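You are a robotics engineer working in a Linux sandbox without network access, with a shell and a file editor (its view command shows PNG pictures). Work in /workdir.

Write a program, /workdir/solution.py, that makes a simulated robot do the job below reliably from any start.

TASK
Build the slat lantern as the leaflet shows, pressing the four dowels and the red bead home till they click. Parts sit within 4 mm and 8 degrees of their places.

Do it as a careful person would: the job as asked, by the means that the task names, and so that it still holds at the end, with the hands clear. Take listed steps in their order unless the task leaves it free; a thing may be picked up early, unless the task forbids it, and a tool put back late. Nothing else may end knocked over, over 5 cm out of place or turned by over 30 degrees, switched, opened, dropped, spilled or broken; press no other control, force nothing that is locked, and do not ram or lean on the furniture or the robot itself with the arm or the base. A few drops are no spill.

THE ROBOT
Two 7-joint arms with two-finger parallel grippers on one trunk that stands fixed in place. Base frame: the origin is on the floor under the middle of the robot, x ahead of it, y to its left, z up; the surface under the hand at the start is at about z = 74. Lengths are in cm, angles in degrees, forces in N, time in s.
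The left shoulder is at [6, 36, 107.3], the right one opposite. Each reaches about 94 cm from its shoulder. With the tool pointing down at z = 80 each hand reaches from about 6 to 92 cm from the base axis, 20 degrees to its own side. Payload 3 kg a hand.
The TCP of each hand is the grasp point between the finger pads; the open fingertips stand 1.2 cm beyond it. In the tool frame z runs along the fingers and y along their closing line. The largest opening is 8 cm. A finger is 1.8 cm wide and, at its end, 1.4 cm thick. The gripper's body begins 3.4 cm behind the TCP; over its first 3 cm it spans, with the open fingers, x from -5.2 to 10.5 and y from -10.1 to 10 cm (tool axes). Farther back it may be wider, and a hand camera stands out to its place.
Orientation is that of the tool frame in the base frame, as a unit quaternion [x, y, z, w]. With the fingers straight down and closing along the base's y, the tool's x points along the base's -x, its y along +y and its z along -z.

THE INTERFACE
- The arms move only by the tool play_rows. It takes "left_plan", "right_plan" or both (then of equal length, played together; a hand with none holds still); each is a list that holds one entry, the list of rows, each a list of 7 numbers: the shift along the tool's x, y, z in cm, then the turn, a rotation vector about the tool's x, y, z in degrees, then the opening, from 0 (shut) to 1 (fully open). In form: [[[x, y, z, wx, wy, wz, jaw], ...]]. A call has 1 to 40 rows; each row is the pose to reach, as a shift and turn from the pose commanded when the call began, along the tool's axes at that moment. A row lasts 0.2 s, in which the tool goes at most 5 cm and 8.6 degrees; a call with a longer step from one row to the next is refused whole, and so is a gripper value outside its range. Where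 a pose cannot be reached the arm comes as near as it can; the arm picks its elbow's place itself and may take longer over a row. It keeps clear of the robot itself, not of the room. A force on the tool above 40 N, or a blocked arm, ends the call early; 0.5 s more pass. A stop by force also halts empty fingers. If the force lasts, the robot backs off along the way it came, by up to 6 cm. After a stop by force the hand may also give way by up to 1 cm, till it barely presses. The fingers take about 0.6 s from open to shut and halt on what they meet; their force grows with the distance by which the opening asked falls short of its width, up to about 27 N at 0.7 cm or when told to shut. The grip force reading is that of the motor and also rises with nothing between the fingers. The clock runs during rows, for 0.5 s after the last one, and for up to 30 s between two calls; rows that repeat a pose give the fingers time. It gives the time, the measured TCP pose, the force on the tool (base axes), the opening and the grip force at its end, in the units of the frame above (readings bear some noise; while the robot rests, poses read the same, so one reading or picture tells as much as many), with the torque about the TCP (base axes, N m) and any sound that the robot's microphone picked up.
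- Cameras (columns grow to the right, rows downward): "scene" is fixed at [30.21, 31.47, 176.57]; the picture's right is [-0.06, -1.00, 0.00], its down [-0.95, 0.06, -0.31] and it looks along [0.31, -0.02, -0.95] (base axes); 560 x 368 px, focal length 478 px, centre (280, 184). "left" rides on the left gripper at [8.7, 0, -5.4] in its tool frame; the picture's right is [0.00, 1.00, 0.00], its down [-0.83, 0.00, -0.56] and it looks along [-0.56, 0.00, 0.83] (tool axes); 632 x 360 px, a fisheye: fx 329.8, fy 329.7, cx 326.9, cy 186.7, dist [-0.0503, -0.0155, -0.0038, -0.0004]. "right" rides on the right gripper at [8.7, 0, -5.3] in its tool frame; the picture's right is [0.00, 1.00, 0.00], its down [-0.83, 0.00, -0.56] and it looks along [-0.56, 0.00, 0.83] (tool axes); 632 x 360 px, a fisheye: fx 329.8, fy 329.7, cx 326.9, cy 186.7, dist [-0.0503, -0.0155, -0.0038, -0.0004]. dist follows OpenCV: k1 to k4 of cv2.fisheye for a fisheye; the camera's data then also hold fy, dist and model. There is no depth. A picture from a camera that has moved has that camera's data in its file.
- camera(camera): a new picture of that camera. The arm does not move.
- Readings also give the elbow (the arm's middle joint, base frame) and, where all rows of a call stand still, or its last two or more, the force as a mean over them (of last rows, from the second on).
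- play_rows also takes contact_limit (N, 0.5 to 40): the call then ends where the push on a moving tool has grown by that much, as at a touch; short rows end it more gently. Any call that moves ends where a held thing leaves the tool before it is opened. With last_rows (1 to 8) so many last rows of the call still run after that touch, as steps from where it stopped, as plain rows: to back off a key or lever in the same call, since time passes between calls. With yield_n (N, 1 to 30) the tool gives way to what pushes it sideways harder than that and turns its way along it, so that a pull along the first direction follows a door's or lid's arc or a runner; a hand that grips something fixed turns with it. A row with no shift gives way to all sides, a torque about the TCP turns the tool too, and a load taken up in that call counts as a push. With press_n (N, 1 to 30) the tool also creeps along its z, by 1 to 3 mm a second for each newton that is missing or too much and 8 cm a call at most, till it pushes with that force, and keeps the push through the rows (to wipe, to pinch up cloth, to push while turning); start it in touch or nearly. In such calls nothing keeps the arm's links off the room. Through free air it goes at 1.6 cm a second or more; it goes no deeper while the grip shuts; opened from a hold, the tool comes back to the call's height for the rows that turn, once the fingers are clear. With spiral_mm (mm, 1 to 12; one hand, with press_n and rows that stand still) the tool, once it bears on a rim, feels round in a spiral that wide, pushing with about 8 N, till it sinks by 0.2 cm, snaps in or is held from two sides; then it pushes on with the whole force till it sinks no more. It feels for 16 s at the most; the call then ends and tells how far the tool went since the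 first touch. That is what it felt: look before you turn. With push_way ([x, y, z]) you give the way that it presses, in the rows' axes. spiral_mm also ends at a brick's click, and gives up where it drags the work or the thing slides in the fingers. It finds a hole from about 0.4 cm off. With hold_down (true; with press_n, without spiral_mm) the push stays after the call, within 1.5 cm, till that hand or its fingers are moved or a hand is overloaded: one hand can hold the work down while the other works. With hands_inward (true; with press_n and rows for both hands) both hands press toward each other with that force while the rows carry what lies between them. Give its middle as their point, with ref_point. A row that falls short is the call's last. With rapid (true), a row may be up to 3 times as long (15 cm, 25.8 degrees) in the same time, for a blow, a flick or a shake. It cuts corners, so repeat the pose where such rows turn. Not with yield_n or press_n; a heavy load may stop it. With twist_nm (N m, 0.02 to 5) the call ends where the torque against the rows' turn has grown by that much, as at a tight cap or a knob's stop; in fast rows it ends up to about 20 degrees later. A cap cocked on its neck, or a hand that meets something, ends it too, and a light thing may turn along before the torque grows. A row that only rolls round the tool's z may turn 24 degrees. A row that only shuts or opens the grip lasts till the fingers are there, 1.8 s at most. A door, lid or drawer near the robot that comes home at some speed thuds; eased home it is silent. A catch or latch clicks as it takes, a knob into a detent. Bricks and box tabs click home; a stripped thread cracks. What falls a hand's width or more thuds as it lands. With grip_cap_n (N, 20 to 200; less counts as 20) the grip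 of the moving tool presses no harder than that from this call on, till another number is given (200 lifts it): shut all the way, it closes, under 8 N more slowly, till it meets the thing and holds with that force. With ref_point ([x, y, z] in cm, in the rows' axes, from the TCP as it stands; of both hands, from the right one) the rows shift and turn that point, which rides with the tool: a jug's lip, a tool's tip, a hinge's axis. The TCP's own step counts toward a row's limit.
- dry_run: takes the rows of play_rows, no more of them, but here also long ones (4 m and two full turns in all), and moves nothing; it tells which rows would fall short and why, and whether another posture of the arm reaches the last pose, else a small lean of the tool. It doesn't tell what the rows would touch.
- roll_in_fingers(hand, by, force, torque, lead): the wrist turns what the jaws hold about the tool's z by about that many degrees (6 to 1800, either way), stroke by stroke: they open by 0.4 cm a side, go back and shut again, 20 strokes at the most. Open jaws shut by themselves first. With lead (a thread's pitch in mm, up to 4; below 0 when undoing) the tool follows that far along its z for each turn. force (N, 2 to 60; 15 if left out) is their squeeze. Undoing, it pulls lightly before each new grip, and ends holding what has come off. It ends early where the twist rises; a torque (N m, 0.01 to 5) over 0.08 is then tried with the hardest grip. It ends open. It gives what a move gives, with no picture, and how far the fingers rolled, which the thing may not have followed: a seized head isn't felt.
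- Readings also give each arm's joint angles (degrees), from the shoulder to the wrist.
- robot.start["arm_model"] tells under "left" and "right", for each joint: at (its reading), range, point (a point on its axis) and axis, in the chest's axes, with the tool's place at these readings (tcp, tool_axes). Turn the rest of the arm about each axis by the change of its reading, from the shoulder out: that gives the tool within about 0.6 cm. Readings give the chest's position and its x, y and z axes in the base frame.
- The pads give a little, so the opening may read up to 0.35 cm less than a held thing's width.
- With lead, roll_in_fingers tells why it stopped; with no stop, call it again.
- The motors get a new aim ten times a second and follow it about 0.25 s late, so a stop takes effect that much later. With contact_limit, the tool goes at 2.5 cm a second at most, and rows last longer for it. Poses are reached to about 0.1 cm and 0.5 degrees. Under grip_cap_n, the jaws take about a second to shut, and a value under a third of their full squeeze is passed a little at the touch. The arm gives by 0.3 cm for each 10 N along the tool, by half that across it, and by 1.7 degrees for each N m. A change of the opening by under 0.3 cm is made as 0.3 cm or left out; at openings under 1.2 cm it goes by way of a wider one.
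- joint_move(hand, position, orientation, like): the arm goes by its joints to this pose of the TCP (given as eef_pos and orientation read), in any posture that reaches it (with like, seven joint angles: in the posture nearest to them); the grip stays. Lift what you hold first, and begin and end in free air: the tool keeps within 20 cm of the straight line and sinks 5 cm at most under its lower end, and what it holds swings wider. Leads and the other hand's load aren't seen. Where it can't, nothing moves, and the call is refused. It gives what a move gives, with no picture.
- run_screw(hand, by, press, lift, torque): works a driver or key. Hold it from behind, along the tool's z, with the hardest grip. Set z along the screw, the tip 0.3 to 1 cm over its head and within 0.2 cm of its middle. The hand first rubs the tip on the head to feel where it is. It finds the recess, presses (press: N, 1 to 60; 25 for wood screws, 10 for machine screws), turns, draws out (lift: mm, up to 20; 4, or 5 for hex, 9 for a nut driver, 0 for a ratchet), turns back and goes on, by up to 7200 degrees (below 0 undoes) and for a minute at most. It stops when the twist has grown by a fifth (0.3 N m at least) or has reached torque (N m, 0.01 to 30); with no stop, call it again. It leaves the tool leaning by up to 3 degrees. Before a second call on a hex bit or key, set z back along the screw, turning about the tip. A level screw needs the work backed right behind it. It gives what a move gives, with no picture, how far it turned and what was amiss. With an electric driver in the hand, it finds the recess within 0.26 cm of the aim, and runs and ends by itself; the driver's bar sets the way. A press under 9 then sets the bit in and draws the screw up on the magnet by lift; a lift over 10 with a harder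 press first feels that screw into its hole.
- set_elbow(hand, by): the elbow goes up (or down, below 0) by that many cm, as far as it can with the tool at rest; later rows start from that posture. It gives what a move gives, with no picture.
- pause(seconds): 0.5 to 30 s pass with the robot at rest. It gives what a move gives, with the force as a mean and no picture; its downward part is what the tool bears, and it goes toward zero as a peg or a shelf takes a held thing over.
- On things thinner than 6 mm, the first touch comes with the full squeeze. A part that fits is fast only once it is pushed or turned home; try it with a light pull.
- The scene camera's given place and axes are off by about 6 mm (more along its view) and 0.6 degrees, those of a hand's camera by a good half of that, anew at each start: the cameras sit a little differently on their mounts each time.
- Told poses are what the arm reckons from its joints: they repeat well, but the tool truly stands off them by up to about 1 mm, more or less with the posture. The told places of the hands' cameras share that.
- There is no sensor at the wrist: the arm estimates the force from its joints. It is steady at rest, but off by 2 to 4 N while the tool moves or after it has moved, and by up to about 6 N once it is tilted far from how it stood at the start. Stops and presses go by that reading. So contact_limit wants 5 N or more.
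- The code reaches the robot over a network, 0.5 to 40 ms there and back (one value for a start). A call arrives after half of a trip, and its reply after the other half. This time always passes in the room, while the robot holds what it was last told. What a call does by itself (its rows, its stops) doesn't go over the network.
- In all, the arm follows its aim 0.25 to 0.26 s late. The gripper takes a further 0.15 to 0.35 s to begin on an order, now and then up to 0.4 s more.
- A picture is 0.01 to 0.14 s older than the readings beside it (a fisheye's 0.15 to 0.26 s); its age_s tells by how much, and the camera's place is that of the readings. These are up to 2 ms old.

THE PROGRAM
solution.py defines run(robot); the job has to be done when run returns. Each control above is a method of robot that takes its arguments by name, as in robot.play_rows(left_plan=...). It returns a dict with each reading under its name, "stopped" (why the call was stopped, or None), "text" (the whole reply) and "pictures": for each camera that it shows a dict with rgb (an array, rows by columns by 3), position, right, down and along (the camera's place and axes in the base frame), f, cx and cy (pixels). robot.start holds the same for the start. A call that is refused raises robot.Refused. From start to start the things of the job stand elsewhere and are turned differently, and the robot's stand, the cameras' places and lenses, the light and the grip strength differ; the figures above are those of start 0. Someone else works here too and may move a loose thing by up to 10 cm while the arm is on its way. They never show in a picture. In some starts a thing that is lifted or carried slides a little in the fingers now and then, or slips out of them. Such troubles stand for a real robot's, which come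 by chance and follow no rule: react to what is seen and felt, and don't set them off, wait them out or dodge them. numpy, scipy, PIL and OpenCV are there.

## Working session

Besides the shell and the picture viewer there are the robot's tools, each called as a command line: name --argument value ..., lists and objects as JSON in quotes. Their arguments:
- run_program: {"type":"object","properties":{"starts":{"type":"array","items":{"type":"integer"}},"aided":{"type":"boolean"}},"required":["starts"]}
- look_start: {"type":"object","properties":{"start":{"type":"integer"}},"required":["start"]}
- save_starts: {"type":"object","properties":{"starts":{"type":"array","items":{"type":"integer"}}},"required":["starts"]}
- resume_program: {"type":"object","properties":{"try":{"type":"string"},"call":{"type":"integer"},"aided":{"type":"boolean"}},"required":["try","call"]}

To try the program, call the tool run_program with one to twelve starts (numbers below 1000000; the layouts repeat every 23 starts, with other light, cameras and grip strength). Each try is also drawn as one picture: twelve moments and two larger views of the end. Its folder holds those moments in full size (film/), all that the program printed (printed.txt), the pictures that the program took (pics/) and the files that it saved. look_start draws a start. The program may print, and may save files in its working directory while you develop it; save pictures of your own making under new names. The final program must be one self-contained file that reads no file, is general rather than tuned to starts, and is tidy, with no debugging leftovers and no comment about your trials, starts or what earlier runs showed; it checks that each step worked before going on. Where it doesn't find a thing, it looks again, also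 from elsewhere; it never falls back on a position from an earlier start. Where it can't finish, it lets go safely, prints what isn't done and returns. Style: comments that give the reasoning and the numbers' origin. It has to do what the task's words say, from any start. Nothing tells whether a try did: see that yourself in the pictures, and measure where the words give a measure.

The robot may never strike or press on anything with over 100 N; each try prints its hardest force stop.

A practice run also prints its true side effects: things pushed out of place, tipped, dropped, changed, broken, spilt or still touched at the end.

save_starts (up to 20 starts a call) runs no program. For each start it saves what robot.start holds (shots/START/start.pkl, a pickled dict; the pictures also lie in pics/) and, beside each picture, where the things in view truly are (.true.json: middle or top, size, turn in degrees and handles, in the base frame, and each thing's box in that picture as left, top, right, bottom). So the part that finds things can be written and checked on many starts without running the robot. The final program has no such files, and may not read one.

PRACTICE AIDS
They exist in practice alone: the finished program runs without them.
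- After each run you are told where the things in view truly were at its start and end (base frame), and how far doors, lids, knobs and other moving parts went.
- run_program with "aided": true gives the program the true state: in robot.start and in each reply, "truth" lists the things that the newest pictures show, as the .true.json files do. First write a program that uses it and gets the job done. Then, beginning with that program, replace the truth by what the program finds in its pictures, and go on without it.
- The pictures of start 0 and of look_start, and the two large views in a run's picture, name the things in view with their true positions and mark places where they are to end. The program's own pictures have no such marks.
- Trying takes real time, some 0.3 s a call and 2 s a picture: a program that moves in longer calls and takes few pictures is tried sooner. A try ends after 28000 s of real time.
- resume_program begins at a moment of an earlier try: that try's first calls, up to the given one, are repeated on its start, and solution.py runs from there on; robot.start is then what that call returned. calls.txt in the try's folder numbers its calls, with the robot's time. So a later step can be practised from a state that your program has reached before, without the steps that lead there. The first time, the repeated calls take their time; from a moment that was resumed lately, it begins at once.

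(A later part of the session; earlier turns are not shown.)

```bash
cd /workdir && cat dev/parts/50_finding.py dev/parts/60_bench.py
```

```text
# ---------------------------------------------------------------------------------------------
# Finding things
# ---------------------------------------------------------------------------------------------
def find_leaflet(views):
    """The middle of the leaflet's foot: where its border is brightest against its surroundings."""
    def border(inset):
        half, up = LEAFLET_WIDE / 2 - inset, np.linspace(2, 14, 9)
        sides = [np.stack([0 * up, 0 * up + y, up], 1) for y in (-half, half)]
        foot = [[0, y, inset] for y in np.linspace(-19, 19, 18)]
        return leaflet(Pose()).pose.outward(np.vstack([*sides, foot]))

    def contrast(feet, inset):
        total, count = 0, 0
        for view in views:
            inner, outer = (feet[:, None] + border(d) for d in (inset, -inset))
            seen = (view.shows(inner.reshape(-1, 3)) & view.shows(outer.reshape(-1, 3))).reshape(len(feet), -1)
            white = view.colour("white")
            rise = sample(white, view.project(inner)) - sample(white, view.project(outer))
            total, count = total + (np.clip(rise, -1, 1) * seen).sum(1), count + seen.sum(1)
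        return total / np.maximum(count, 24)

    # The first search covers all places from which the parts in front of it could be reached.
    best = np.array([82.0, 16.0, TABLE])
    for long, wide, step in ((14, 24, 0.7), (1, 1, 0.1)):
        feet = best + np.mgrid[-long:long:step, -wide:wide:step, 0:1].reshape(3, -1).T
        scores = contrast(feet, max(step, 0.3))
        best = feet[np.argmax(scores)]
    return Pose(best) if scores.max() > 0.3 else None


def find_room(views):
    """The room, from the leaflet and from the two edges of the table that lie near it."""
    foot = find_leaflet(views)
    if foot is None:
        return None

    def edge(lines, across):
        """The line along which the brightness steps most steadily, away from coloured things."""
        steps = 0
        for view in views:
            sides = [view.project(lines + d * np.array(across)) for d in (-0.25, 0.25, -0.9, 0.9)]
            white = [sample(view.colour("white"), side) for side in sides]
            step = white[0] - white[1] - (white[2] - white[3]) * 0.25 / 0.9  # less a shadow's even slope
            step *= np.min([sample(view.colour("dull"), side) for side in sides], 0)
            step *= view.shows(lines.reshape(-1, 3), [leaflet(foot)], 8).reshape(step.shape)
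            steps = steps + np.abs(np.clip(step, -0.1, 0.1).mean(1)) + np.abs(np.median(step, 1))
        return lines[np.argmax(steps), 0]

    side = foot.outward(np.mgrid[-26:16:0.5, 28:44:0.1, 0:1].transpose(2, 1, 3, 0)[:, :, 0])
    front = foot.outward(np.mgrid[-38:-25:0.1, -15:25:0.5, 0:1].transpose(1, 2, 3, 0)[:, :, 0])
    return Room(standing(edge(front, [1, 0, 0])[0], edge(side, [0, 1, 0])[1]), foot)


# How each kind is sought from above: its colour, the height at which it is cut, and the length
# and width of that cut (no width: a disc). Of the shade, which is clear, only the rim is sure to show.
LOOKS = {"base": ("brown", BASE_HIGH, BASE_SIDE, BASE_SIDE),
         "roof": ("wood", ROOF_HIGH, ROOF_SIDE, ROOF_SIDE),
         "rack": ("wood", RACK_HIGH, RACK_LONG, RACK_WIDE),
         "shade": ("glass", SHADE_HIGH, 2 * SHADE_RADIUS, None),
         **{c + " slat": (c, SLAT_HIGH, SLAT_LONG, SLAT_WIDE) for c in LAYERS},
         "tea light": ("white", LIGHT_HIGH, 2 * LIGHT_RADIUS, None),
         "bead": ("red", SLAT_HIGH, 2 * BEAD_RADIUS, None)}
CELL = 1 / 3


def stencil(long, wide, yaw, hollow):
    """A filter that gives the mean within a shape less the mean over a band around it."""
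    half = int((np.hypot(long, wide or 0) / 2 + 1.5) / CELL)
    points = np.mgrid[-half:half + 1, -half:half + 1, 0:1].transpose(1, 2, 3, 0)[:, :, 0] * CELL
    shape = block(long, wide, 99) if wide else post(long / 2, 0, 99)
    out = shape.distance(points @ turn("z", yaw) + 50 * UP)
    inside, band = np.clip(0.5 - out / CELL, 0, 1), (out > 0.35) & (out < 1.2)
    inside *= (out > -0.35) | (not hollow)
    return (inside / inside.sum() - band / band.sum()).astype(np.float32)


class Overview:
    """The table as seen from above, put together from several views."""

    def __init__(self, views, room):
        self.views, self.room, self.cuts = views, room, {}
        cells = np.mgrid[-3:TABLE_DEEP + 2:CELL, -OWN_WIDE - 3:3:CELL, 0:1]
        self.grid = room.corner.outward(cells.transpose(1, 2, 3, 0)[:, :, 0])

    def sheet(self, colour, height):
        """The colour's map on a level plane; near and steep views count most."""
        if height not in self.cuts:
            points, cut = self.grid.reshape(-1, 3) + height * UP, []
            for view in self.views:
                ray = view.pose.pos - points
                weight = view.shows(points, [self.room.leaflet]) * (ray[:, 2] / norm(ray) ** 2) ** 2
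                cut.append((view.project(points), weight))
            self.cuts[height] = cut
        total = sum(weight * sample(view.colour(colour), pixels)
                    for view, (pixels, weight) in zip(self.views, self.cuts[height]))
        weights = sum(weight for _, weight in self.cuts[height])
        sheet = np.where(weights > 0, total / (weights + 1e-12), np.median(total / (weights + 1e-12)))
        return sheet.reshape(self.grid.shape[:2]).astype(np.float32)

    def guesses(self, name, known):
        """Likely poses of a kind of thing, the best first, away from the known things."""
        colour, height, long, wide = LOOKS[name]
        sheet = self.sheet(colour, height)
        yaws = np.arange(0, 90 if wide == long else 180, 5) if wide else [0]
        scores = np.array([cv2.filter2D(sheet, -1, stencil(long, wide, yaw, name == "shade"))
                           for yaw in yaws])
        score = scores.max(0) * self.room.on_table(self.grid, 0.3)
        for thing in known:
            score[thing.distance(self.grid + 0.2 * UP) < 0.5] = 0
        for _ in range(6):
            cell = np.unravel_index(np.argmax(score), score.shape)
            if score[cell] < 0.22:
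                return
            guess = Thing(name, standing(*self.grid[cell][:2], yaws[np.argmax(scores[:, cell[0], cell[1]])]))
            yield guess
            score[guess.distance(self.grid + 0.2 * UP) < 0.8] = 0


def best_views(thing, views, others, count=5):
    """The nearest views that show much of a thing."""
    def shown(view):
        return view.shows(thing.skin()[::7], [t for t in others if t is not thing]).mean() > 0.45

    return sorted(filter(shown, views), key=lambda v: norm(v.pose.pos - thing.middle))[:count]


def freedom_of(thing):
    """How a thing that stands on the table can be out of place."""
    return ROUND if thing.is_round else ON_TABLE


def has_flame(light, views):
    """Tells the tea light from other bright spots."""
    flame = light.pose.outward([[0, 0, z] for z in (2.1, 2.4, 2.7)])
    return np.mean([sample(v.colour("dull"), v.project(flame)).mean() for v in views]) < 0.5


def find(names, views, room, known=(), count=5):
    """Seeks one thing for each of the names and fits it to count views; gives those found."""
    overview, found = Overview(views, room), []
    for name in (n for n in LOOKS if n in names):
        wanted = names.count(name)
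        for guess in overview.guesses(name, [*known, *found]):
            others = [*known, *found, room.leaflet]
            seen_in = best_views(guess, views, others, count)
            if not seen_in or fit(guess, seen_in, freedom_of(guess), others, (1.0, 0.5, 0.3)) < FOUND:
                continue
            if any(t.distance(guess.middle) < 0.3 for t in [*known, *found]):
                continue
            if name == "tea light" and not has_flame(guess, seen_in):
                continue
            found.append(guess)
            wanted -= 1
            if not wanted:
                break
    return found


def is_mark(name):
    """Things with long, sharp edges serve as marks for the calibration."""
    return name.split()[-1] in ("base", "roof", "slat")


def calibrate(views, things):
    """Fits the cameras' mounts, together with the marks, to views from several sides."""
    marks = [t for t in things if is_mark(t.name)]
    cameras = list({id(v.camera): v.camera for v in views}.values())
    for reach in (0.8, 0.4, 0.25):
        edges = [Edges(t, v, reach, things) for t in marks for v in views
                 if norm(t.middle - v.pose.pos) < 38]
        adjust(edges, {t: ON_TABLE for t in marks}, cameras)


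def along_grain(base, views, others):
    """The base's pose with its x axis along the grain, where the brightness varies least."""
    spots = np.mgrid[-5.6:5.7:0.4, -5.6:5.7:0.4, 0:1].transpose(1, 2, 3, 0)[:, :, 0]
    bare = (norm(spots) > RING_RADIUS + 0.7) & (np.abs(np.abs(spots[..., :2]) - HOLE).max(-1) > 0.9)
    points, streaks = base.pose.outward(spots + UP * BASE_HIGH), np.zeros(2)
    for view in best_views(base, views, others, 3):
        seen = bare & view.shows(points.reshape(-1, 3), [t for t in others if t is not base]).reshape(bare.shape)
        white = np.where(seen, sample(view.colour("white"), view.project(points)), np.nan)
        streaks += [np.nanmedian(np.abs(w[4:] - 2 * w[2:-2] + w[:-4])) for w in (white, white.T)]
    return base.pose @ Pose(rot=turn("z", 90 * np.argmin(streaks)))
# ---------------------------------------------------------------------------------------------
# The bench: what lies where, and how the hands get about
# ---------------------------------------------------------------------------------------------
# Clearances. Things are known to about 0.15 cm, the room and the hand's own shape to about 0.4.
FINGER_ROOM, BODY_ROOM = 0.15, 0.55
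TRAVEL_ROOMS = (2.0, 0.7, 0.35)  # in free moves the arm lags and cuts corners, so more is better
LOAD_ROOM = 0.8  # how high over things a load is carried
TOUCH = 10.0  # a push that counts as a touch; the force reading is off by up to 6 N

# Where the hands look from, as seen from the table's near left corner: x, y, z, yaw, pitch. The
# yaws differ widely because only a turn about the vertical shows how a camera sits in its mount.
LOOKOUTS = {"left": [(6, -16, 23, 0, 0), (20, -14, 28, 0, -10), (18, -30, 21, -70, 0),
                     (16, -36, 20, 0, 0), (18, -42, 21, 55, 0), (8, -52, 25, -15, 0)],
            "right": [(6, -64, 26, 0, 0), (24, -68, 28, 0, -5), (12, -50, 22, 55, 0),
                      (14, -58, 23, -30, 0)]}
KIT = ["base", "roof", "rack", "shade", "tea light", "bead"] + [c + " slat" for c in LAYERS] * 2


def at_height(arm, pose, z):
    return arm.drawn_in(Pose([*pose.pos[:2], z], pose.rot))


class Bench:
    def __init__(self, robot):
        self.robot = robot
        self.left, self.right = Arm(robot, "left"), Arm(robot, "right")
        self.room = None
        self.loose = []  # what stands on the table
        self.seated = []  # what sits in the rack or on the base
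        self.failed = []  # the poses of grips that haven't worked

    def other(self, arm):
        return self.right if arm is self.left else self.left

    @property
    def things(self):
        return self.loose + self.seated

    def named(self, name):
        return [t for t in self.loose if t.name == name]

    def on(self, holder):
        return [t for t in self.seated if t.holder is holder]

    def riders(self, holder):
        """What shows, besides its outline, where a thing stands: the parts on it, and open holes."""
        parts = [t for t in self.on(holder) if t.kind in ("dowel", "slat", "roof")]
        holes = places("dowel", parts) if holder.kind == "base" else []
        return parts + [Seated("hole", holder, place.lifted(DOWEL_SUNK)) for place in holes]

    def scene(self):
        """All that can hide something from a camera."""
        return [*self.things, self.room.leaflet, *(a.carried() for a in (self.left, self.right) if a.load)]

    # --- getting about ---
    def space(self, arm=None, without=(), also=()):
        """What is in the way; with an arm, the other arm too."""
        large = [*self.room.furniture, *also, *(self.other(arm).body() if arm else ())]
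        return Space([t for t in self.things if t not in without], large)

    @staticmethod
    def in_way(arm, space, pose, width=None, load=None, room=None, limbs=True):
        """The things that the arm comes too near to at a pose; room is the clearance for all of it."""
        found = space.touched(arm.finger_pair(pose, width), room or FINGER_ROOM)
        for body in (HAND.at(pose), *(arm.limbs(pose) if limbs else ())):
            found |= space.touched(body, room or BODY_ROOM)
        if load:
            found |= space.touched(load.at(pose @ load.pose), room or FINGER_ROOM)
        return found

    def tracks(self, start, goal):
        """Tracks as seen from above: straight, with the turn first, or by a place with room to turn in."""
        yield [start, goal]
        yield [start, Pose(start.pos, goal.rot), goal]
        middle = self.room.corner.inward((start.pos + goal.pos) / 2)
        for x, y in ((middle[0], -18), (12, -18), (8, -26)):
            via = self.room.corner.outward([min(x, middle[0]), min(y, middle[1]), middle[2]])
            yield [start, Pose(via, start.rot), Pose(via, goal.rot), goal]

    def low_way(self, arm, track):
        """The track, just over whatever lies under it, so that a load can't fall far; and its cost."""
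        space, level = Space(self.things, [self.room.table]), min(track[0].pos[2], track[-1].pos[2])
        poses = track[:1] + [p for a, b in zip(track, track[1:]) for p in arm.line(a, b, 1.5)]
        heights = [next((z for z in level + np.arange(0, 15, 0.5) if not self.in_way(
            arm, space, at_height(arm, p, z), load=arm.load, room=LOAD_ROOM, limbs=False)), level + 15) for p in poses]
        heights = ndimage.maximum_filter1d(heights, 3)
        bends = np.r_[True, np.abs(np.diff(heights, 2)) > 0.01, True]
        way = [at_height(arm, p, z) for p, z, bend in zip(poses, heights, bends)
               if bend or any(p.close_to(corner) for corner in track)]
        return np.sum(heights - level + 2), [*way, track[-1]]

    def ways(self, arm, goal):
        """Ways to a goal, each with the room to be kept on it: low ones for a load, then ever higher ones."""
        tracks, top = list(self.tracks(arm.pose, goal)), max(arm.pose.pos[2], goal.pos[2])
        if arm.load and norm((goal.pos - arm.pose.pos)[:2]) > 3:
            for _, way in sorted((self.low_way(arm, t) for t in tracks), key=lambda low: low[0]):
                yield way, TRAVEL_ROOMS[-1]
        for room, rise, track in itertools.product(TRAVEL_ROOMS, (0, 3, 7, 12), tracks):
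            yield [*(at_height(arm, p, top + rise) for p in track), goal], room

    def with_elbow(self, arm, space, way, then):
        """The way, with a swing of the elbow put in where the limbs need one; or None.

        then are the poses that follow on it. A swing is given by the joints' angles at its end.
        """
        def clear(joints, room):
            limbs = arm.limbs(arm.linkage.chain(joints)[0], joints)
            return not any(space.touched(limb, room) for limb in limbs)

        def fits(joints):
            return arm.linkage.allows(joints) and abs(joints[2]) <= most and clear(joints, room)

        def run_through(joints, poses):
            """The joints at each of the poses, as far as they fit, and the most that the arm twists."""
            found, twist = [joints], 0
            for a, b in zip(poses, poses[1:]):
                for pose in arm.line(a, b, 2.5):
                    joints = arm.linkage.follow(joints, pose)
                    twist = max(twist, abs(joints[2]))
                    if not fits(joints):
                        return found, np.inf
                found.append(joints)
            return found, twist

        def can_swing(start, joints, pose):
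            """The joints go straight to their new angles, and the hand strays meanwhile.

            With the wrist or the shoulder stretched out, the arm doesn't take the posture asked.
            """
            strayed, bent = arm.linkage.chain((start + joints) / 2)[0], joints[5] > 3 and abs(joints[1]) > 6
            return bent and fits(joints) and norm(strayed.pos - pose.pos) < 2.0 and not any(
                self.in_way(arm, space, p, load=arm.load, room=0.7, limbs=False) for p in (pose, strayed))

        # An arm that is too near to something already, or too twisted, may only not get worse.
        room = next((r for r in (BODY_ROOM, 0, -1, -2) if clear(arm.joints, r)), -3)
        most, poses = max(TWIST_MOST, abs(arm.joints[2]) + 2), [arm.pose, *way, *then]
        plain, twist = run_through(arm.joints, poses)
        best = (twist - 12, way)  # a swing has to be worth it
        for i in sorted({0, 1, len(way) // 2, len(way) - 1, len(way)} & set(range(len(plain)))):
            for sense in (1, -1) if best[0] > TWIST_EASY else ():
                for joints in arm.linkage.swings(plain[i], sense):
                    if not can_swing(plain[i], joints, poses[i]):
                        break
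                    if abs(joints[2]) < best[0] and (twist := run_through(joints, poses[i:])[1]) < best[0]:
                        best = (twist, [*way[:i], joints, *way[i:]])
        return best[1] if best[0] < np.inf else None

    def route(self, arm, goal, then=()):
        """A free way to a goal, or None."""
        if not arm.reaches(goal):
            return None
        space = self.space(arm)

        def too_near(pose, room):
            return self.in_way(arm, space, pose, load=arm.load, room=room, limbs=False)

        def free(pose, room):
            found = too_near(pose, room)
            if arm.spare(pose) < -0.5 or not found <= near[room]:
                return False
            rising = norm((pose.pos - arm.pose.pos)[:2]) < 0.5 and pose.pos[2] >= arm.pose.pos[2]
            return not found or too_near(pose, 0.1) <= (touching if rising else set())

        # What the hand is near to at either end can't be given that much room on the way.
        near = {room: too_near(arm.pose, room) | too_near(goal, room) for room in TRAVEL_ROOMS}
        touching, failures = too_near(arm.pose, 0.1), 0
        for whole, room in self.ways(arm, goal):
            way = [b for a, b in zip([arm.pose] + whole, whole) if b is goal or not a.close_to(b)]
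            if all(free(p, room) for a, b in zip([arm.pose] + way, way) for p in arm.line(a, b, 1.4)):
                way, failures = self.with_elbow(arm, space, way, then), failures + 1
                if way or failures > 12:
                    return way
        return None

    def go(self, arm, way):
        """Follows a way and comes to rest; gives the reason of a stop, or None."""
        if not way:
            return None
        for i, step in enumerate(way):
            if not isinstance(step, Pose):
                return self.go(arm, way[:i]) or arm.take_posture(step) or self.go(arm, way[i + 1:])
        pace = 2.5 if arm.load else 3.5
        # Only on the way down could something that stands unseen be caught against the table.
        if way[-1].pos[2] < min([arm.pose, *way][-2].pos[2] - 1, TABLE + 15):
            return arm.move(*way[:-1], pace=pace) or arm.move(way[-1], pace=0.5, settle=2, contact_limit=TOUCH)
        return arm.move(*way, pace=pace, settle=2)

    def travel(self, arm, goal, then=()):
        """Takes a hand to a goal in free air, in a posture from which it can go on through then."""
        way = self.route(arm, goal, then)
        if way is None:
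            self.park(self.other(arm))
            way = self.route(arm, goal, then) or self.route(arm, goal, then[:1])
        if way is None:
            raise Trouble(f"there is no free way for the {arm.side} hand")
        stopped = self.go(arm, way)
        trace("travel", arm.side, len(way), stopped, arm.pose.pos, arm.joints, arm.elbow)  # DEV
        if stopped:
            raise Trouble(f"the {arm.side} hand was stopped on its way ({stopped})")
        if not arm.pose.close_to(goal):
            raise Trouble(f"the {arm.side} hand fell short of its goal")

    def park(self, arm):
        """Takes a hand out of the other one's way, to the front of its own shoulder."""
        way = None if arm.pose.close_to(arm.rest) else self.route(arm, arm.rest)
        if way:
            self.go(arm, way)

    # --- looking ---
    def look(self, arm):
        return View(arm.picture(), arm.camera, [arm.finger_pair(fat=0.15), *self.other(arm).body()])

    def tour(self):
        """Pictures of the whole table, from all lookouts that can be got to."""
        views = []
        for arm in (self.left, self.right):
            for x, y, z, yaw, pitch in LOOKOUTS[arm.side]:
                spot = arm.drawn_in(self.room.corner @ tool([x, y, z], yaw, pitch))
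                if self.route(arm, spot):
                    self.travel(arm, spot)
                    views.append(self.look(arm))
                    views[-1].hands += [arm.carried()] if arm.load else []
            self.park(arm)
        return views

    def survey(self):
        """Finds the room and the kit, and calibrates the cameras on it."""
        # Nothing is known yet but that the hands start in free air, high over the table's front.
        self.right.move(self.right.rest)
        for y, pitch in ((22, 8), (12, 15), (30, 15)):
            self.left.move(tool([56, y, TABLE + 31], 0, pitch), settle=2)
            first = self.look(self.left)
            self.room = find_room([first])
            if self.room:
                break
        else:
            raise Trouble("the leaflet isn't to be seen")
        views = [first] + self.tour()
        self.room = find_room(views) or self.room
        # Until the cameras are calibrated their views disagree, so each mark is sought in one alone.
        calibrate(views, find([n for n in KIT if is_mark(n)], views, self.room, count=1))
        self.room = find_room(views) or self.room
        self.loose = find(KIT, views, self.room)
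        calibrate(views, self.loose)
        for thing in self.loose:
            fit(thing, best_views(thing, views, self.things), freedom_of(thing), self.things, (0.3,))
        for base in self.named("base"):
            base.pose = along_grain(base, views, self.things)
        for rack in self.named("rack"):
            self.seated += [Seated("dowel", rack, Pose([k * RACK_PITCH, 0, RACK_FLOOR]))
                            for k in (-1.5, -0.5, 0.5, 1.5)]

    def missing(self):
        """The names of the parts of the kit whose places aren't known."""
        known = self.things + [arm.load for arm in (self.left, self.right) if arm.load]
        return list((Counter(KIT + ["dowel"] * 4) - Counter(t.name for t in known)).elements())

    def resurvey(self):
        """Looks the whole table over again and seeks what is no longer where it was; gives the views."""
        views = self.tour()
        for thing in list(self.loose):
            before, seen_in = thing.pose, best_views(thing, views, self.loose)
            score = fit(thing, seen_in, freedom_of(thing), self.things, (0.5, 0.25), self.riders(thing))
            if score >= FOUND:
                continue
            trace("gone", thing.name, thing.pose.pos, score)  # DEV
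            self.loose.remove(thing)
            thing.pose = before
            if thing.kind in ("base", "rack"):  # they carry their parts along, and can't get lost
                for again in find([thing.name], views, self.room, self.loose):
                    turns = [again.pose @ t for t in turns_of(thing)]
                    thing.pose = min(turns, key=lambda pose: abs(wrap(pose.yaw - before.yaw)))
                    trace("again", thing.name, thing.pose.pos)  # DEV
                self.loose.append(thing)
        missing = self.missing()
        found = find(missing, views, self.room, self.things)
        trace("missing", missing, [(t.name, t.pose.pos) for t in found])  # DEV
        self.loose += found
        return views
```

```bash
cd /workdir && cat dev/parts/70_grips.py dev/parts/75_plan.py dev/parts/80_hands.py
```

```text
# ---------------------------------------------------------------------------------------------
# Grips and places
# ---------------------------------------------------------------------------------------------
# For each kind: its width between the fingers, and how high over its foot the fingertips stay.
# They have to clear the ring (tea light), the plate (roof) and the knob (bead); shade and dowel are
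# held at the top.
GRIPS = {"slat": (SLAT_WIDE, 0.3), "light": (2 * LIGHT_RADIUS, 0.8), "shade": (2 * SHADE_RADIUS, 4.2),
         "dowel": (2 * DOWEL_RADIUS, 7.6), "roof": (2 * KNOB_RADIUS, 0.9), "bead": (2 * BEAD_RADIUS, 0.45)}
PRESSED = ("dowel", "bead")
PAD = 0.45  # the point of the pads, beyond the TCP, that is put on the thing's axis
HOVER = 6.5  # a hand looks from this high over its grip; a whole slat is in view from there

Grip = namedtuple("Grip", "cost pose opening pitch offset")


def grips(thing, arm):
    """The ways in which an arm could reach and grip a thing, the plainest first.

    The closing line is always level. A pitch about it adds reach and takes the hand away from what
    stands beside the thing; so does a grip off a slat's middle.
    """
    width, floor = GRIPS[thing.kind]
    bearing = heading(thing.pose.pos - arm.shoulder)
    if thing.kind == "slat":
        yaws, offsets = thing.pose.yaw + np.array([0, 180]), (0, -1, 1, -2, 2, -3, 3, -4, 4, -4.7, 4.7)
    else:
        yaws, offsets = bearing + np.arange(0, 360, 15), (0,)
    found = []
    for yaw, offset, pitch in itertools.product(yaws, offsets, (0, *range(-44, 45, 8))):
        lean = np.radians(abs(pitch))
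        height = floor + (TIP - PAD) * np.cos(lean) + 0.9 * np.sin(lean)
        pose = tool(thing.pose.outward([offset, 0, height]), yaw, pitch) @ Pose([0, 0, -PAD])
        if arm.reaches(pose):
            cost = abs(pitch) / 12 + 0.8 * abs(offset) + abs(wrap(yaw - bearing)) / 70
            cost += max(0, 2 - arm.spare(pose)) / 2
            found += [Grip(cost + extra, pose, width + 2 * gap, pitch, offset)
                      for gap, extra in ((0.75, 0), (0.4, 0.4), (0.25, 1.5))]
    return sorted(found, key=lambda grip: grip.cost)


# A push on a slat: a spot on its side and a direction, in its own frame, and the longest stroke.
# Pushed in the middle it goes straight; pushed near an end it turns, by 25 degrees at the most.
Push = namedtuple("Push", "spot way longest")
HOOK_DEEP, HOOK_GAP = 0.7, 0.3  # how far under the top the fingertips go, and how far behind the side


def pushes(slat):
    half_long, half_wide, top = slat.high
    kinds = ((0, 0, 12), (0, -25, 12), (0, 25, 12), (-4.5, 0, 3.5), (4.5, 0, 3.5))
    across = [Push(np.array([x, -side * half_wide, top]), side * turn("z", swerve)[:, 1], longest)
              for x, swerve, longest in kinds for side in (1, -1)]
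    return across + [Push(np.array([-side * half_long, 0, top]), np.array([side, 0, 0]), 12) for side in (1, -1)]


def pushed(slat, push, length):
    """The slat after a stroke. With even friction it turns about a point 2.8 beyond its middle."""
    x = push.spot[0]
    if not 0 < abs(x) < slat.high[0]:
        return slat.at(slat.pose @ Pose(push.way * length))
    pivot = np.array([-2.8 * np.sign(x), 0, 0])
    angle = np.degrees(np.arctan(push.way[1] * length / (x - pivot[0])))
    return slat.at(slat.pose @ Pose(pivot, turn("z", angle)) @ Pose(-pivot))


def hooks(slat, arm, push):
    """The ways to put the shut fingertips just behind the spot of a push, the plainest first.

    The hand is 20 cm wide along its closing line but thin across it, so that it gets behind a slat
    that lies too near to the wall to be gripped.
    """
    edges = np.array(list(itertools.product((-0.9, 0.9), (-1.4, 1.4), np.linspace(-1, TIP, 23))))
    inward = slat.pose.rot @ np.round(push.way)
    found = []
    for yaw, pitch in itertools.product(range(0, 360, 15), range(-40, 41, 8)):
        hand = tool((0, 0, 0), heading(inward) + yaw, pitch)
        points = hand.outward(edges)
        lowest = points[:, 2].min()
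        points = points[points[:, 2] <= lowest + HOOK_DEEP + 0.05]
        ahead = points @ inward
        bearing = points[ahead > ahead.max() - 0.02].mean(0)  # a corner, or the middle of a face
        pose = hand.shifted(slat.pose.outward(push.spot) - HOOK_GAP * inward - [*bearing[:2], lowest + HOOK_DEEP])
        if arm.reaches(pose):
            cost = abs(pitch) / 12 + (yaw % 90 > 0) * 3 + abs(wrap(heading(inward) + yaw)) / 140
            found.append(Grip(cost, pose, 0.0, pitch, yaw))
    return sorted(found, key=lambda grip: grip.cost)


def held(thing, pose):
    """The thing in the frame of the tool that grips it, with its y axis along the closing line if it is round."""
    own = pose.inverse() @ thing.pose
    if thing.is_round:
        own = frame(own.pos, own.rot[:, 2], cross(np.array([0, 1, 0]), own.rot[:, 2]))
    # Of these two only the lower part is looked for: their tops lie in the hand's shadow.
    foot = {"light": [(0, LIGHT_RADIUS - 0.1), (0.1, LIGHT_RADIUS)], "bead": BEAD_FOOT}.get(thing.kind)
    if foot:
        radius, high = foot[-1][1], {"light": LIGHT_HIGH, "bead": BEAD_HIGH}[thing.kind]
        lower = Round(foot + [(high / 2, radius)], LOOKS[thing.name][0])
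        return Thing(thing.name, own, [lower, post(radius, high / 2, high)])
    return Thing(thing.name, own)


def approach(pose):
    """The way to a grip, along the fingers; the thing is in the middle of the picture all along it."""
    return [pose @ Pose([0, 0, -HOVER * share]) for share in (1, 0.6, 0.3, 0)]


def lift_off(thing, pose):
    """Where the hand rises to from a grip: straight up, a dowel till it is out of its hole."""
    return pose.lifted(2.8 if thing.kind == "dowel" else 1.0)


def places(name, done):
    """Where the next part of this name may go, in the base's frame; done lists the parts there."""
    kind, top = name.split()[-1], BASE_HIGH
    if kind == "dowel":
        spots = [standing(x, y, 0, top - DOWEL_SUNK) for x in (-HOLE, HOLE) for y in (-HOLE, HOLE)]
    elif kind == "slat":
        # The lowest pair lies along the base's grain, each further one across the one before.
        layer = LAYERS.index(name.split()[0])
        spots = [standing(0, 0, 90 * layer, top + layer * SLAT_HIGH) @ Pose([0, y, 0]) for y in (-HOLE, HOLE)]
    else:
        top += {"roof": len(LAYERS) * SLAT_HIGH, "bead": len(LAYERS) * SLAT_HIGH + KNOB_TOP}.get(kind, 0)
        spots = [standing(0, 0, 0, top)]
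    return [s for s in spots if not any(t.name == name and norm(t.place.pos - s.pos) < 3 for t in done)]


def turns_of(thing):
    """The turns about its axis that leave a thing looking the same."""
    step = 15 if thing.is_round else 90 if thing.kind in ("roof", "base") else 180
    return [Pose(rot=turn("z", yaw)) for yaw in range(0, 360, step)]


DOWEL_TOP = BASE_HIGH - DOWEL_SUNK + DOWEL_LONG


def entry(name):
    """How high over the base's foot a part is when it begins to engage, and when it is let go.

    A slat is let go on the dowels as soon as the inner finger comes to the shade's rim.
    """
    kind, seat = name.split()[-1], places(name, [])[0].pos[2]
    if kind == "slat":
        return DOWEL_TOP, BASE_HIGH + SHADE_HIGH
    return {"light": BASE_HIGH + RING_HIGH, "shade": BASE_HIGH + FLAME_TOP, "dowel": BASE_HIGH,
            "roof": DOWEL_TOP, "bead": seat + PIN_TOP - KNOB_TOP}[kind], seat


def upright(pose):
    """The pose, stood straight by the shortest turn."""
    return Pose(pose.pos, from_vector(swing(pose.rot[:, 2], UP)) @ pose.rot)
# ---------------------------------------------------------------------------------------------
# Planning
# ---------------------------------------------------------------------------------------------
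# A way to get at a thing. Its action is to "build" it in (the goal is a place on the base), to "shift"
# it (to a pose on the table) or to "push" it (by a stroke); blockers have to be moved first.
Option = namedtuple("Option", "cost arm thing action grip goal blockers")


class Planner(Bench):
    """Chooses grips, places and what to move first."""

    @property
    def base(self):
        return self.named("base")[0]

    def lantern(self):
        """The room that the finished lantern takes."""
        return Thing("lantern", self.base.pose, [block(SLAT_LONG, SLAT_LONG, DOWEL_TOP)])

    def is_fresh(self, grip):
        """Whether a grip is unlike those that have failed."""
        return not any(norm(grip.pose.pos - pose.pos) < 0.8 and norm(to_vector(pose.rot.T @ grip.pose.rot)) < 10
                       for pose in self.failed)

    def movable(self, things):
        return all(t in self.loose and t.kind in GRIPS for t in things)

    def blockers(self, arm, space, poses, width):
        """The parts in the way of these poses, or None if something is that can't be moved."""
        found = set()
        for pose in poses:
            found |= self.in_way(arm, space, pose, width)
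            if arm.spare(pose) < -0.5 or not self.movable(found):
                return None
        return found

    def best_place(self, arm, load, room=None):
        """The place on the lantern, turned as suits the hand, where a load can go; or None."""
        space, (engage, release) = self.space(), entry(load.name)
        opening = GRIPS[load.kind][0] + 0.8
        # The far places come first, so that the hand never has to lean over what it has built.
        spots = sorted(places(load.name, self.on(self.base)),
                       key=lambda s: -norm(self.base.pose.outward(s.pos) - arm.shoulder))
        for spot in spots:
            ends = [(spot @ t, self.base.pose @ spot @ t @ load.pose.inverse()) for t in turns_of(load)]
            for place, end in sorted(ends, key=lambda e: abs(arm.roll(e[1]) + ROLL_MIDDLE)):
                poses = [end.lifted(z - place.pos[2]) for z in (release, engage + 1.5)]
                if all(arm.reaches(p) and not self.in_way(arm, space, p, opening, room=room) for p in poses):
                    return place
        return None

    def spots(self, thing):
        """Poses on the table where a thing would be easy for the left hand to take, the best first.

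        Best are those in the middle of the front, with room for a finger all round.
        """
        space = self.space(without=[thing], also=[self.lantern()])
        parts, found = Space([t for t in self.things if t is not thing], []), []
        yaws = (0,) if thing.is_round else (0, 90)
        for x, y, yaw in itertools.product(np.arange(3, 30, 1.5), np.arange(-69, -8, 1.5), yaws):
            laid = thing.at(self.room.corner @ standing(x, y, yaw, 0))
            if self.room.on_table(laid.pose.outward(laid.bounds), 0.6).all() and not parts.touched(laid, 1.2):
                cost = abs(x - 10) + abs(y + 40) / 2 + yaw / 12 + 30 * len(parts.touched(laid, 2.4))
                found.append((cost + 100 * (norm(laid.pose.pos - thing.pose.pos) < 6), laid))
        for _, laid in sorted(found, key=lambda f: f[0]):
            if any(self.blockers(self.left, space, approach(g.pose), g.opening) == set()
                   for g in grips(laid, self.left)[:18] if g.cost < 3):
                yield laid.pose

    def free_spot(self, arm, load, spots):
        """The first of the spots, turned as suits the hand, where it can put the load down; or None."""
        other, opening = self.other(arm), GRIPS[load.kind][0] + 0.8
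        space = self.space(also=[HAND.at(other.rest), *other.limbs(other.rest)])
        for spot in spots:
            ends = [(spot @ t, spot @ t @ load.pose.inverse()) for t in turns_of(load)]
            for pose, end in sorted(ends, key=lambda e: abs(arm.roll(e[1]) + ROLL_MIDDLE)):
                poses = approach(end)[::-1] + [end.lifted(3)]
                if all(arm.reaches(p) and not self.in_way(arm, space, p, opening) for p in poses):
                    return pose
        return None

    def grip_options(self, thing, arm, action):
        """The options by a grip, up to the first that nothing is in the way of."""
        space, ends, tried, spots = self.space(), {}, [], None
        for grip in grips(thing, arm):
            if not self.is_fresh(grip) or action == "build" and (abs(grip.offset) > 2 or grip.cost > 7):
                continue
            poses = approach(grip.pose)[::-1] + [lift_off(thing, grip.pose)]
            blockers = self.blockers(arm, space, poses, grip.opening)
            if blockers is None or thing in blockers or any(b <= blockers for b in tried):
                continue
            load = held(thing, grip.pose)
            key = (grip.pitch, round(load.pose.pos[0], 1))
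            if action == "shift" and spots is None:
                spots = list(itertools.islice(self.spots(thing), 40))
            if key not in ends:
                ends[key] = self.best_place(arm, load) if action == "build" else self.free_spot(arm, load, spots)
            if ends[key]:
                tried.append(blockers)
                yield Option(grip.cost + 5 * (action != "build"), arm, thing, action, grip, ends[key], blockers)
                if not blockers:
                    return

    def strokes(self, slat, arm, push):
        """The lengths of a push that take a slat to where it can be gripped, each with the parts in its way."""
        rest, swept, tried = self.space(without=[slat], also=[self.lantern()]), set(), []
        for length in np.arange(1.5, push.longest + 0.1, 1):
            end = pushed(slat, push, length)
            swept |= rest.touched(end, 0.4) - {self.room.table}
            if not self.movable(swept) or not self.room.on_table(end.pose.outward(0.7 * end.bounds)).all():
                return
            # A slat may not go quite as reckoned, so a grip has to be free a little earlier, too.
            earlier = pushed(slat, push, length - 0.6).pose @ end.pose.inverse()
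            for grip in [g for g in grips(end, arm) if g.cost < 7 and g.opening > SLAT_WIDE + 0.6][:80]:
                poses = [grip.pose, earlier @ grip.pose, approach(grip.pose)[0]]
                blockers = self.blockers(arm, rest, poses, grip.opening)
                if blockers is not None and not any(b <= swept | blockers for b in tried):
                    tried.append(swept | blockers)
                    yield length, swept | blockers
            if any(b <= swept for b in tried):
                return

    def push_options(self, slat, arm):
        """The options by pushing, up to the first that nothing is in the way of."""
        space, rest = self.space(), self.space(without=[slat])
        for push in pushes(slat):
            way = slat.pose.rot @ push.way
            checked = ((hook, self.blockers(arm, space, approach(hook.pose)[::-1], 0))
                       for hook in hooks(slat, arm, push) if self.is_fresh(hook))
            starts = list(itertools.islice((c for c in checked if c[1] is not None and slat not in c[1]), 20))
            for length, in_front in self.strokes(slat, arm, push) if starts else ():
                for hook, above in starts:
                    poses = [hook.pose.shifted(way * d) for d in np.arange(length + HOOK_GAP, 0, -1.5)]
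                    along = self.blockers(arm, rest, poses + approach(poses[0])[:-1], 0)
                    if along is not None and all(arm.reaches(p) for p in poses):
                        yield Option(5 + hook.cost + length / 4, arm, slat, "push", hook, (push, length),
                                     in_front | above | along)
                        if not in_front | above | along:
                            return
                        if above | along <= in_front:
                            break

    def options(self, things, build):
        """The options for some things, the best first. The plain ones spare the search for others."""
        arms = (self.left, self.right)
        loose = [t for t in things if t in self.loose]
        searches = [
            (o for t in things if build for o in self.grip_options(t, self.left, "build")),
            (o for t in things if t not in loose for o in self.grip_options(t, self.right, "build")),
            (o for t in loose for o in self.grip_options(t, self.left, "shift")),
            (o for t in loose for o in self.grip_options(t, self.right, "shift")),
            (o for t in loose if t.kind == "slat" for arm in arms for o in self.push_options(t, arm))]
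        found = []
        for search in searches:
            found += search
            if any(not o.blockers for o in found):
                break
        return sorted(found, key=lambda o: o.cost + 8 * len(o.blockers))

    def first_move(self, things, build, waiting=frozenset(), known=None):
        """What to do first in order to get at one of the things, or None.

        waiting are the things that wait for these to be moved; known keeps the options found.
        """
        known = {} if known is None else known
        key = (tuple(things), build)
        if key not in known:
            known[key] = self.options(things, build)
        for option in known[key]:
            if not option.blockers:
                return option
            if option.blockers & waiting or len(waiting) >= 3:
                continue
            moves = [self.first_move([b], False, waiting | {option.thing}, known) for b in option.blockers]
            if all(moves):
                return min(moves, key=lambda move: move.cost)
        return None

    def hemmed_in(self, thing):
        """Whether a part lies so near to the base that the growing lantern would bar every grip."""
        if norm(thing.pose.pos - self.base.pose.pos) > 20 or thing.kind not in ("slat", "roof", "bead"):
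            return False
        space = self.space(without=self.seated, also=[self.lantern()])
        return all(self.blockers(self.left, space, approach(g.pose), g.opening) is None
                   for g in grips(thing, self.left) if g.cost < 5)
# ---------------------------------------------------------------------------------------------
# Handling parts
# ---------------------------------------------------------------------------------------------
def holds(arm, load):
    """Whether the opening is that of the load; the pads give by up to 0.35."""
    return -0.5 < arm.width - GRIPS[load.kind][0] < 0.25


class Handler(Planner):
    """Picks parts up, pushes them and puts them down."""

    def refit(self, thing, view, reaches=(0.8, 0.4, 0.2)):
        """Fits a standing thing, and what stands out on it, to a new picture; tells if it is there."""
        before = thing.pose
        score = fit(thing, [view], freedom_of(thing), self.scene(), reaches, self.riders(thing))
        trace("refit", thing.name, score, thing.pose.pos - before.pos, wrap(thing.pose.yaw - before.yaw))  # DEV
        if score < FOUND:
            thing.pose = before
        return score >= FOUND

    def reach_for(self, arm, thing, pose, then=(), short=0.0):
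        """Looks at a thing from above a grip, and goes down to that grip, or to a little short of it.

        then are the poses that are to follow, for which the elbow is set beforehand.
        """
        own = thing.pose.inverse() @ pose
        self.failed.append(pose)  # till it has worked
        self.travel(arm, approach(pose)[0], [pose, *then])
        view = self.look(arm)
        found = self.refit(getattr(thing, "holder", thing), view)
        snap("over " + thing.name, [view], [thing])  # DEV
        if not found:
            self.failed.pop()
            raise Trouble(f"the {thing.name} isn't where it was")
        way = [*approach(thing.pose @ own)[:2], thing.pose @ own @ Pose([0, 0, -short])]
        stopped = arm.move(*way[1:], pace=0.5, settle=1, contact_limit=TOUCH)
        trace("down", stopped, arm.pose.pos - way[-1].pos, arm.force, arm.joints)  # DEV
        if not arm.pose.close_to(way[-1]):
            arm.move(way[0])
            raise Trouble(f"the fingers met something on their way to the {thing.name}")
        self.failed.pop()

    @staticmethod
    def lower(arm, goal, pace=0.25, limit=7.0):
        """Goes down gently till it touches; gives how far short of the goal it ended."""
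        stopped = arm.move(goal, pace=pace, contact_limit=limit)
        trace("lower", stopped, arm.pose.pos - goal.pos, arm.force, arm.width)  # DEV
        return arm.pose.pos[2] - goal.pos[2]

    @staticmethod
    def draw_back(arm):
        arm.move(arm.drawn_in(approach(arm.pose)[0]), pace=2, settle=2)

    def pick(self, arm, thing, grip, bound):
        """Grips and lifts a thing; bound is the pose that the thing is bound for."""
        arm.set_fingers(grip.opening)
        self.reach_for(arm, thing, grip.pose, [bound @ held(thing, grip.pose).pose.inverse()])
        load = held(thing, arm.pose)
        load.pose.pos[1] = 0.0  # the fingers draw it to their middle
        arm.set_fingers(0, grip_cap_n=20 if thing.kind == "shade" else 200)
        trace("gripped", thing.name, arm.width, arm.force, load.pose)  # DEV
        if not holds(arm, load):
            self.failed.append(grip.pose)
            self.let_go(arm, grip.opening)
            raise Trouble(f"the fingers missed the {thing.name}")
        (self.loose if thing in self.loose else self.seated).remove(thing)
        arm.load, arm.source = load, thing
        stopped = arm.move(lift_off(thing, arm.pose), pace=1.2)
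        trace("lifted", stopped, arm.width, arm.force)  # DEV
        self.check_grip(arm)

    @staticmethod
    def check_grip(arm):
        if not holds(arm, arm.load):
            raise Trouble(f"the {arm.load.name} has slipped out of the fingers")

    def let_go(self, arm, opening):
        arm.load = None
        arm.set_fingers(opening)
        self.draw_back(arm)

    def see_load(self, arm, views):
        """Finds how the load sits in the fingers. The pads leave it free in their own plane only."""
        self.check_grip(arm)
        load = arm.carried()
        freedom = {"slat": (1, 0.1, 1, 0.6, 8, 0.6), "roof": (1, 0.1, 1, 0.6, 8, 3),
                   "bead": (0.3, 0.1, 0.3, 0, 0.5, 0)}.get(load.kind, (1, 0.1, 1, 0.6, 8, 0))
        score = fit(load, views, freedom, self.things, (1.0, 0.5, 0.25, 0.15))
        trace("load", load.name, score, arm.carried().pose.inverse() @ load.pose)  # DEV
        if score < 0.3:
            snap("noload", views, [arm.carried()])  # DEV
            raise Trouble(f"the {load.name} isn't seen as it should sit in the fingers")
        arm.load = load.at(arm.pose.inverse() @ load.pose)

    def put_down(self, arm, thing):
        """Stands the load where thing is: on the table, or back in the rack."""
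        def end():
            turns = [thing.pose @ t @ arm.load.pose.inverse() for t in turns_of(thing)]
            return min(turns, key=lambda pose: norm(to_vector(pose.rot.T @ planned.rot)))

        planned = thing.pose @ arm.load.pose.inverse()
        self.travel(arm, lift_off(thing, planned).lifted(0.5), [planned])
        view = self.look(arm)
        self.see_load(arm, [view])
        snap("put " + arm.load.name, [view], [arm.carried(), thing])  # DEV
        arm.move(lift_off(thing, end()), pace=1)
        if self.lower(arm, end().lifted(-0.4)) > 1.0:
            arm.move(lift_off(thing, end()), pace=1)
            raise Trouble(f"something is in the way of the {thing.name}")
        self.check_grip(arm)
        (self.seated if isinstance(thing, Seated) else self.loose).append(thing)
        self.let_go(arm, GRIPS[thing.kind][0] + 0.8)
        if not self.refit(getattr(thing, "holder", thing), self.look(arm)):
            raise Trouble(f"the {thing.name} hasn't stayed where it was put")

    def push(self, arm, slat, hook, push, length):
        """Pushes a slat along the table with the shut fingertips."""
        def stroke():
            return slat.pose.rot @ push.way

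        arm.set_fingers(0)
        self.reach_for(arm, slat, hook.pose, [hook.pose.shifted(stroke() * length)])
        start = arm.pose
        stopped = arm.move(start.shifted(stroke() * (length + HOOK_GAP)), pace=0.5, settle=1, contact_limit=TOUCH)
        gone = (arm.pose.pos - start.pos) @ stroke() - HOOK_GAP
        trace("pushed", stopped, length, gone, arm.force)  # DEV
        arm.move(arm.pose.shifted(-HOOK_GAP * stroke()))
        slat.pose = pushed(slat, push, max(gone, 0)).pose
        self.draw_back(arm)
        self.failed.append(hook.pose)  # should the slat not have followed, it is tried in another way
        view = self.look(arm)
        found = self.refit(slat, view, (1.6, 0.8, 0.4, 0.2))
        snap("pushed", [view], [slat])  # DEV
        if not found:
            raise Trouble(f"the {slat.name} hasn't gone where it was pushed")
```

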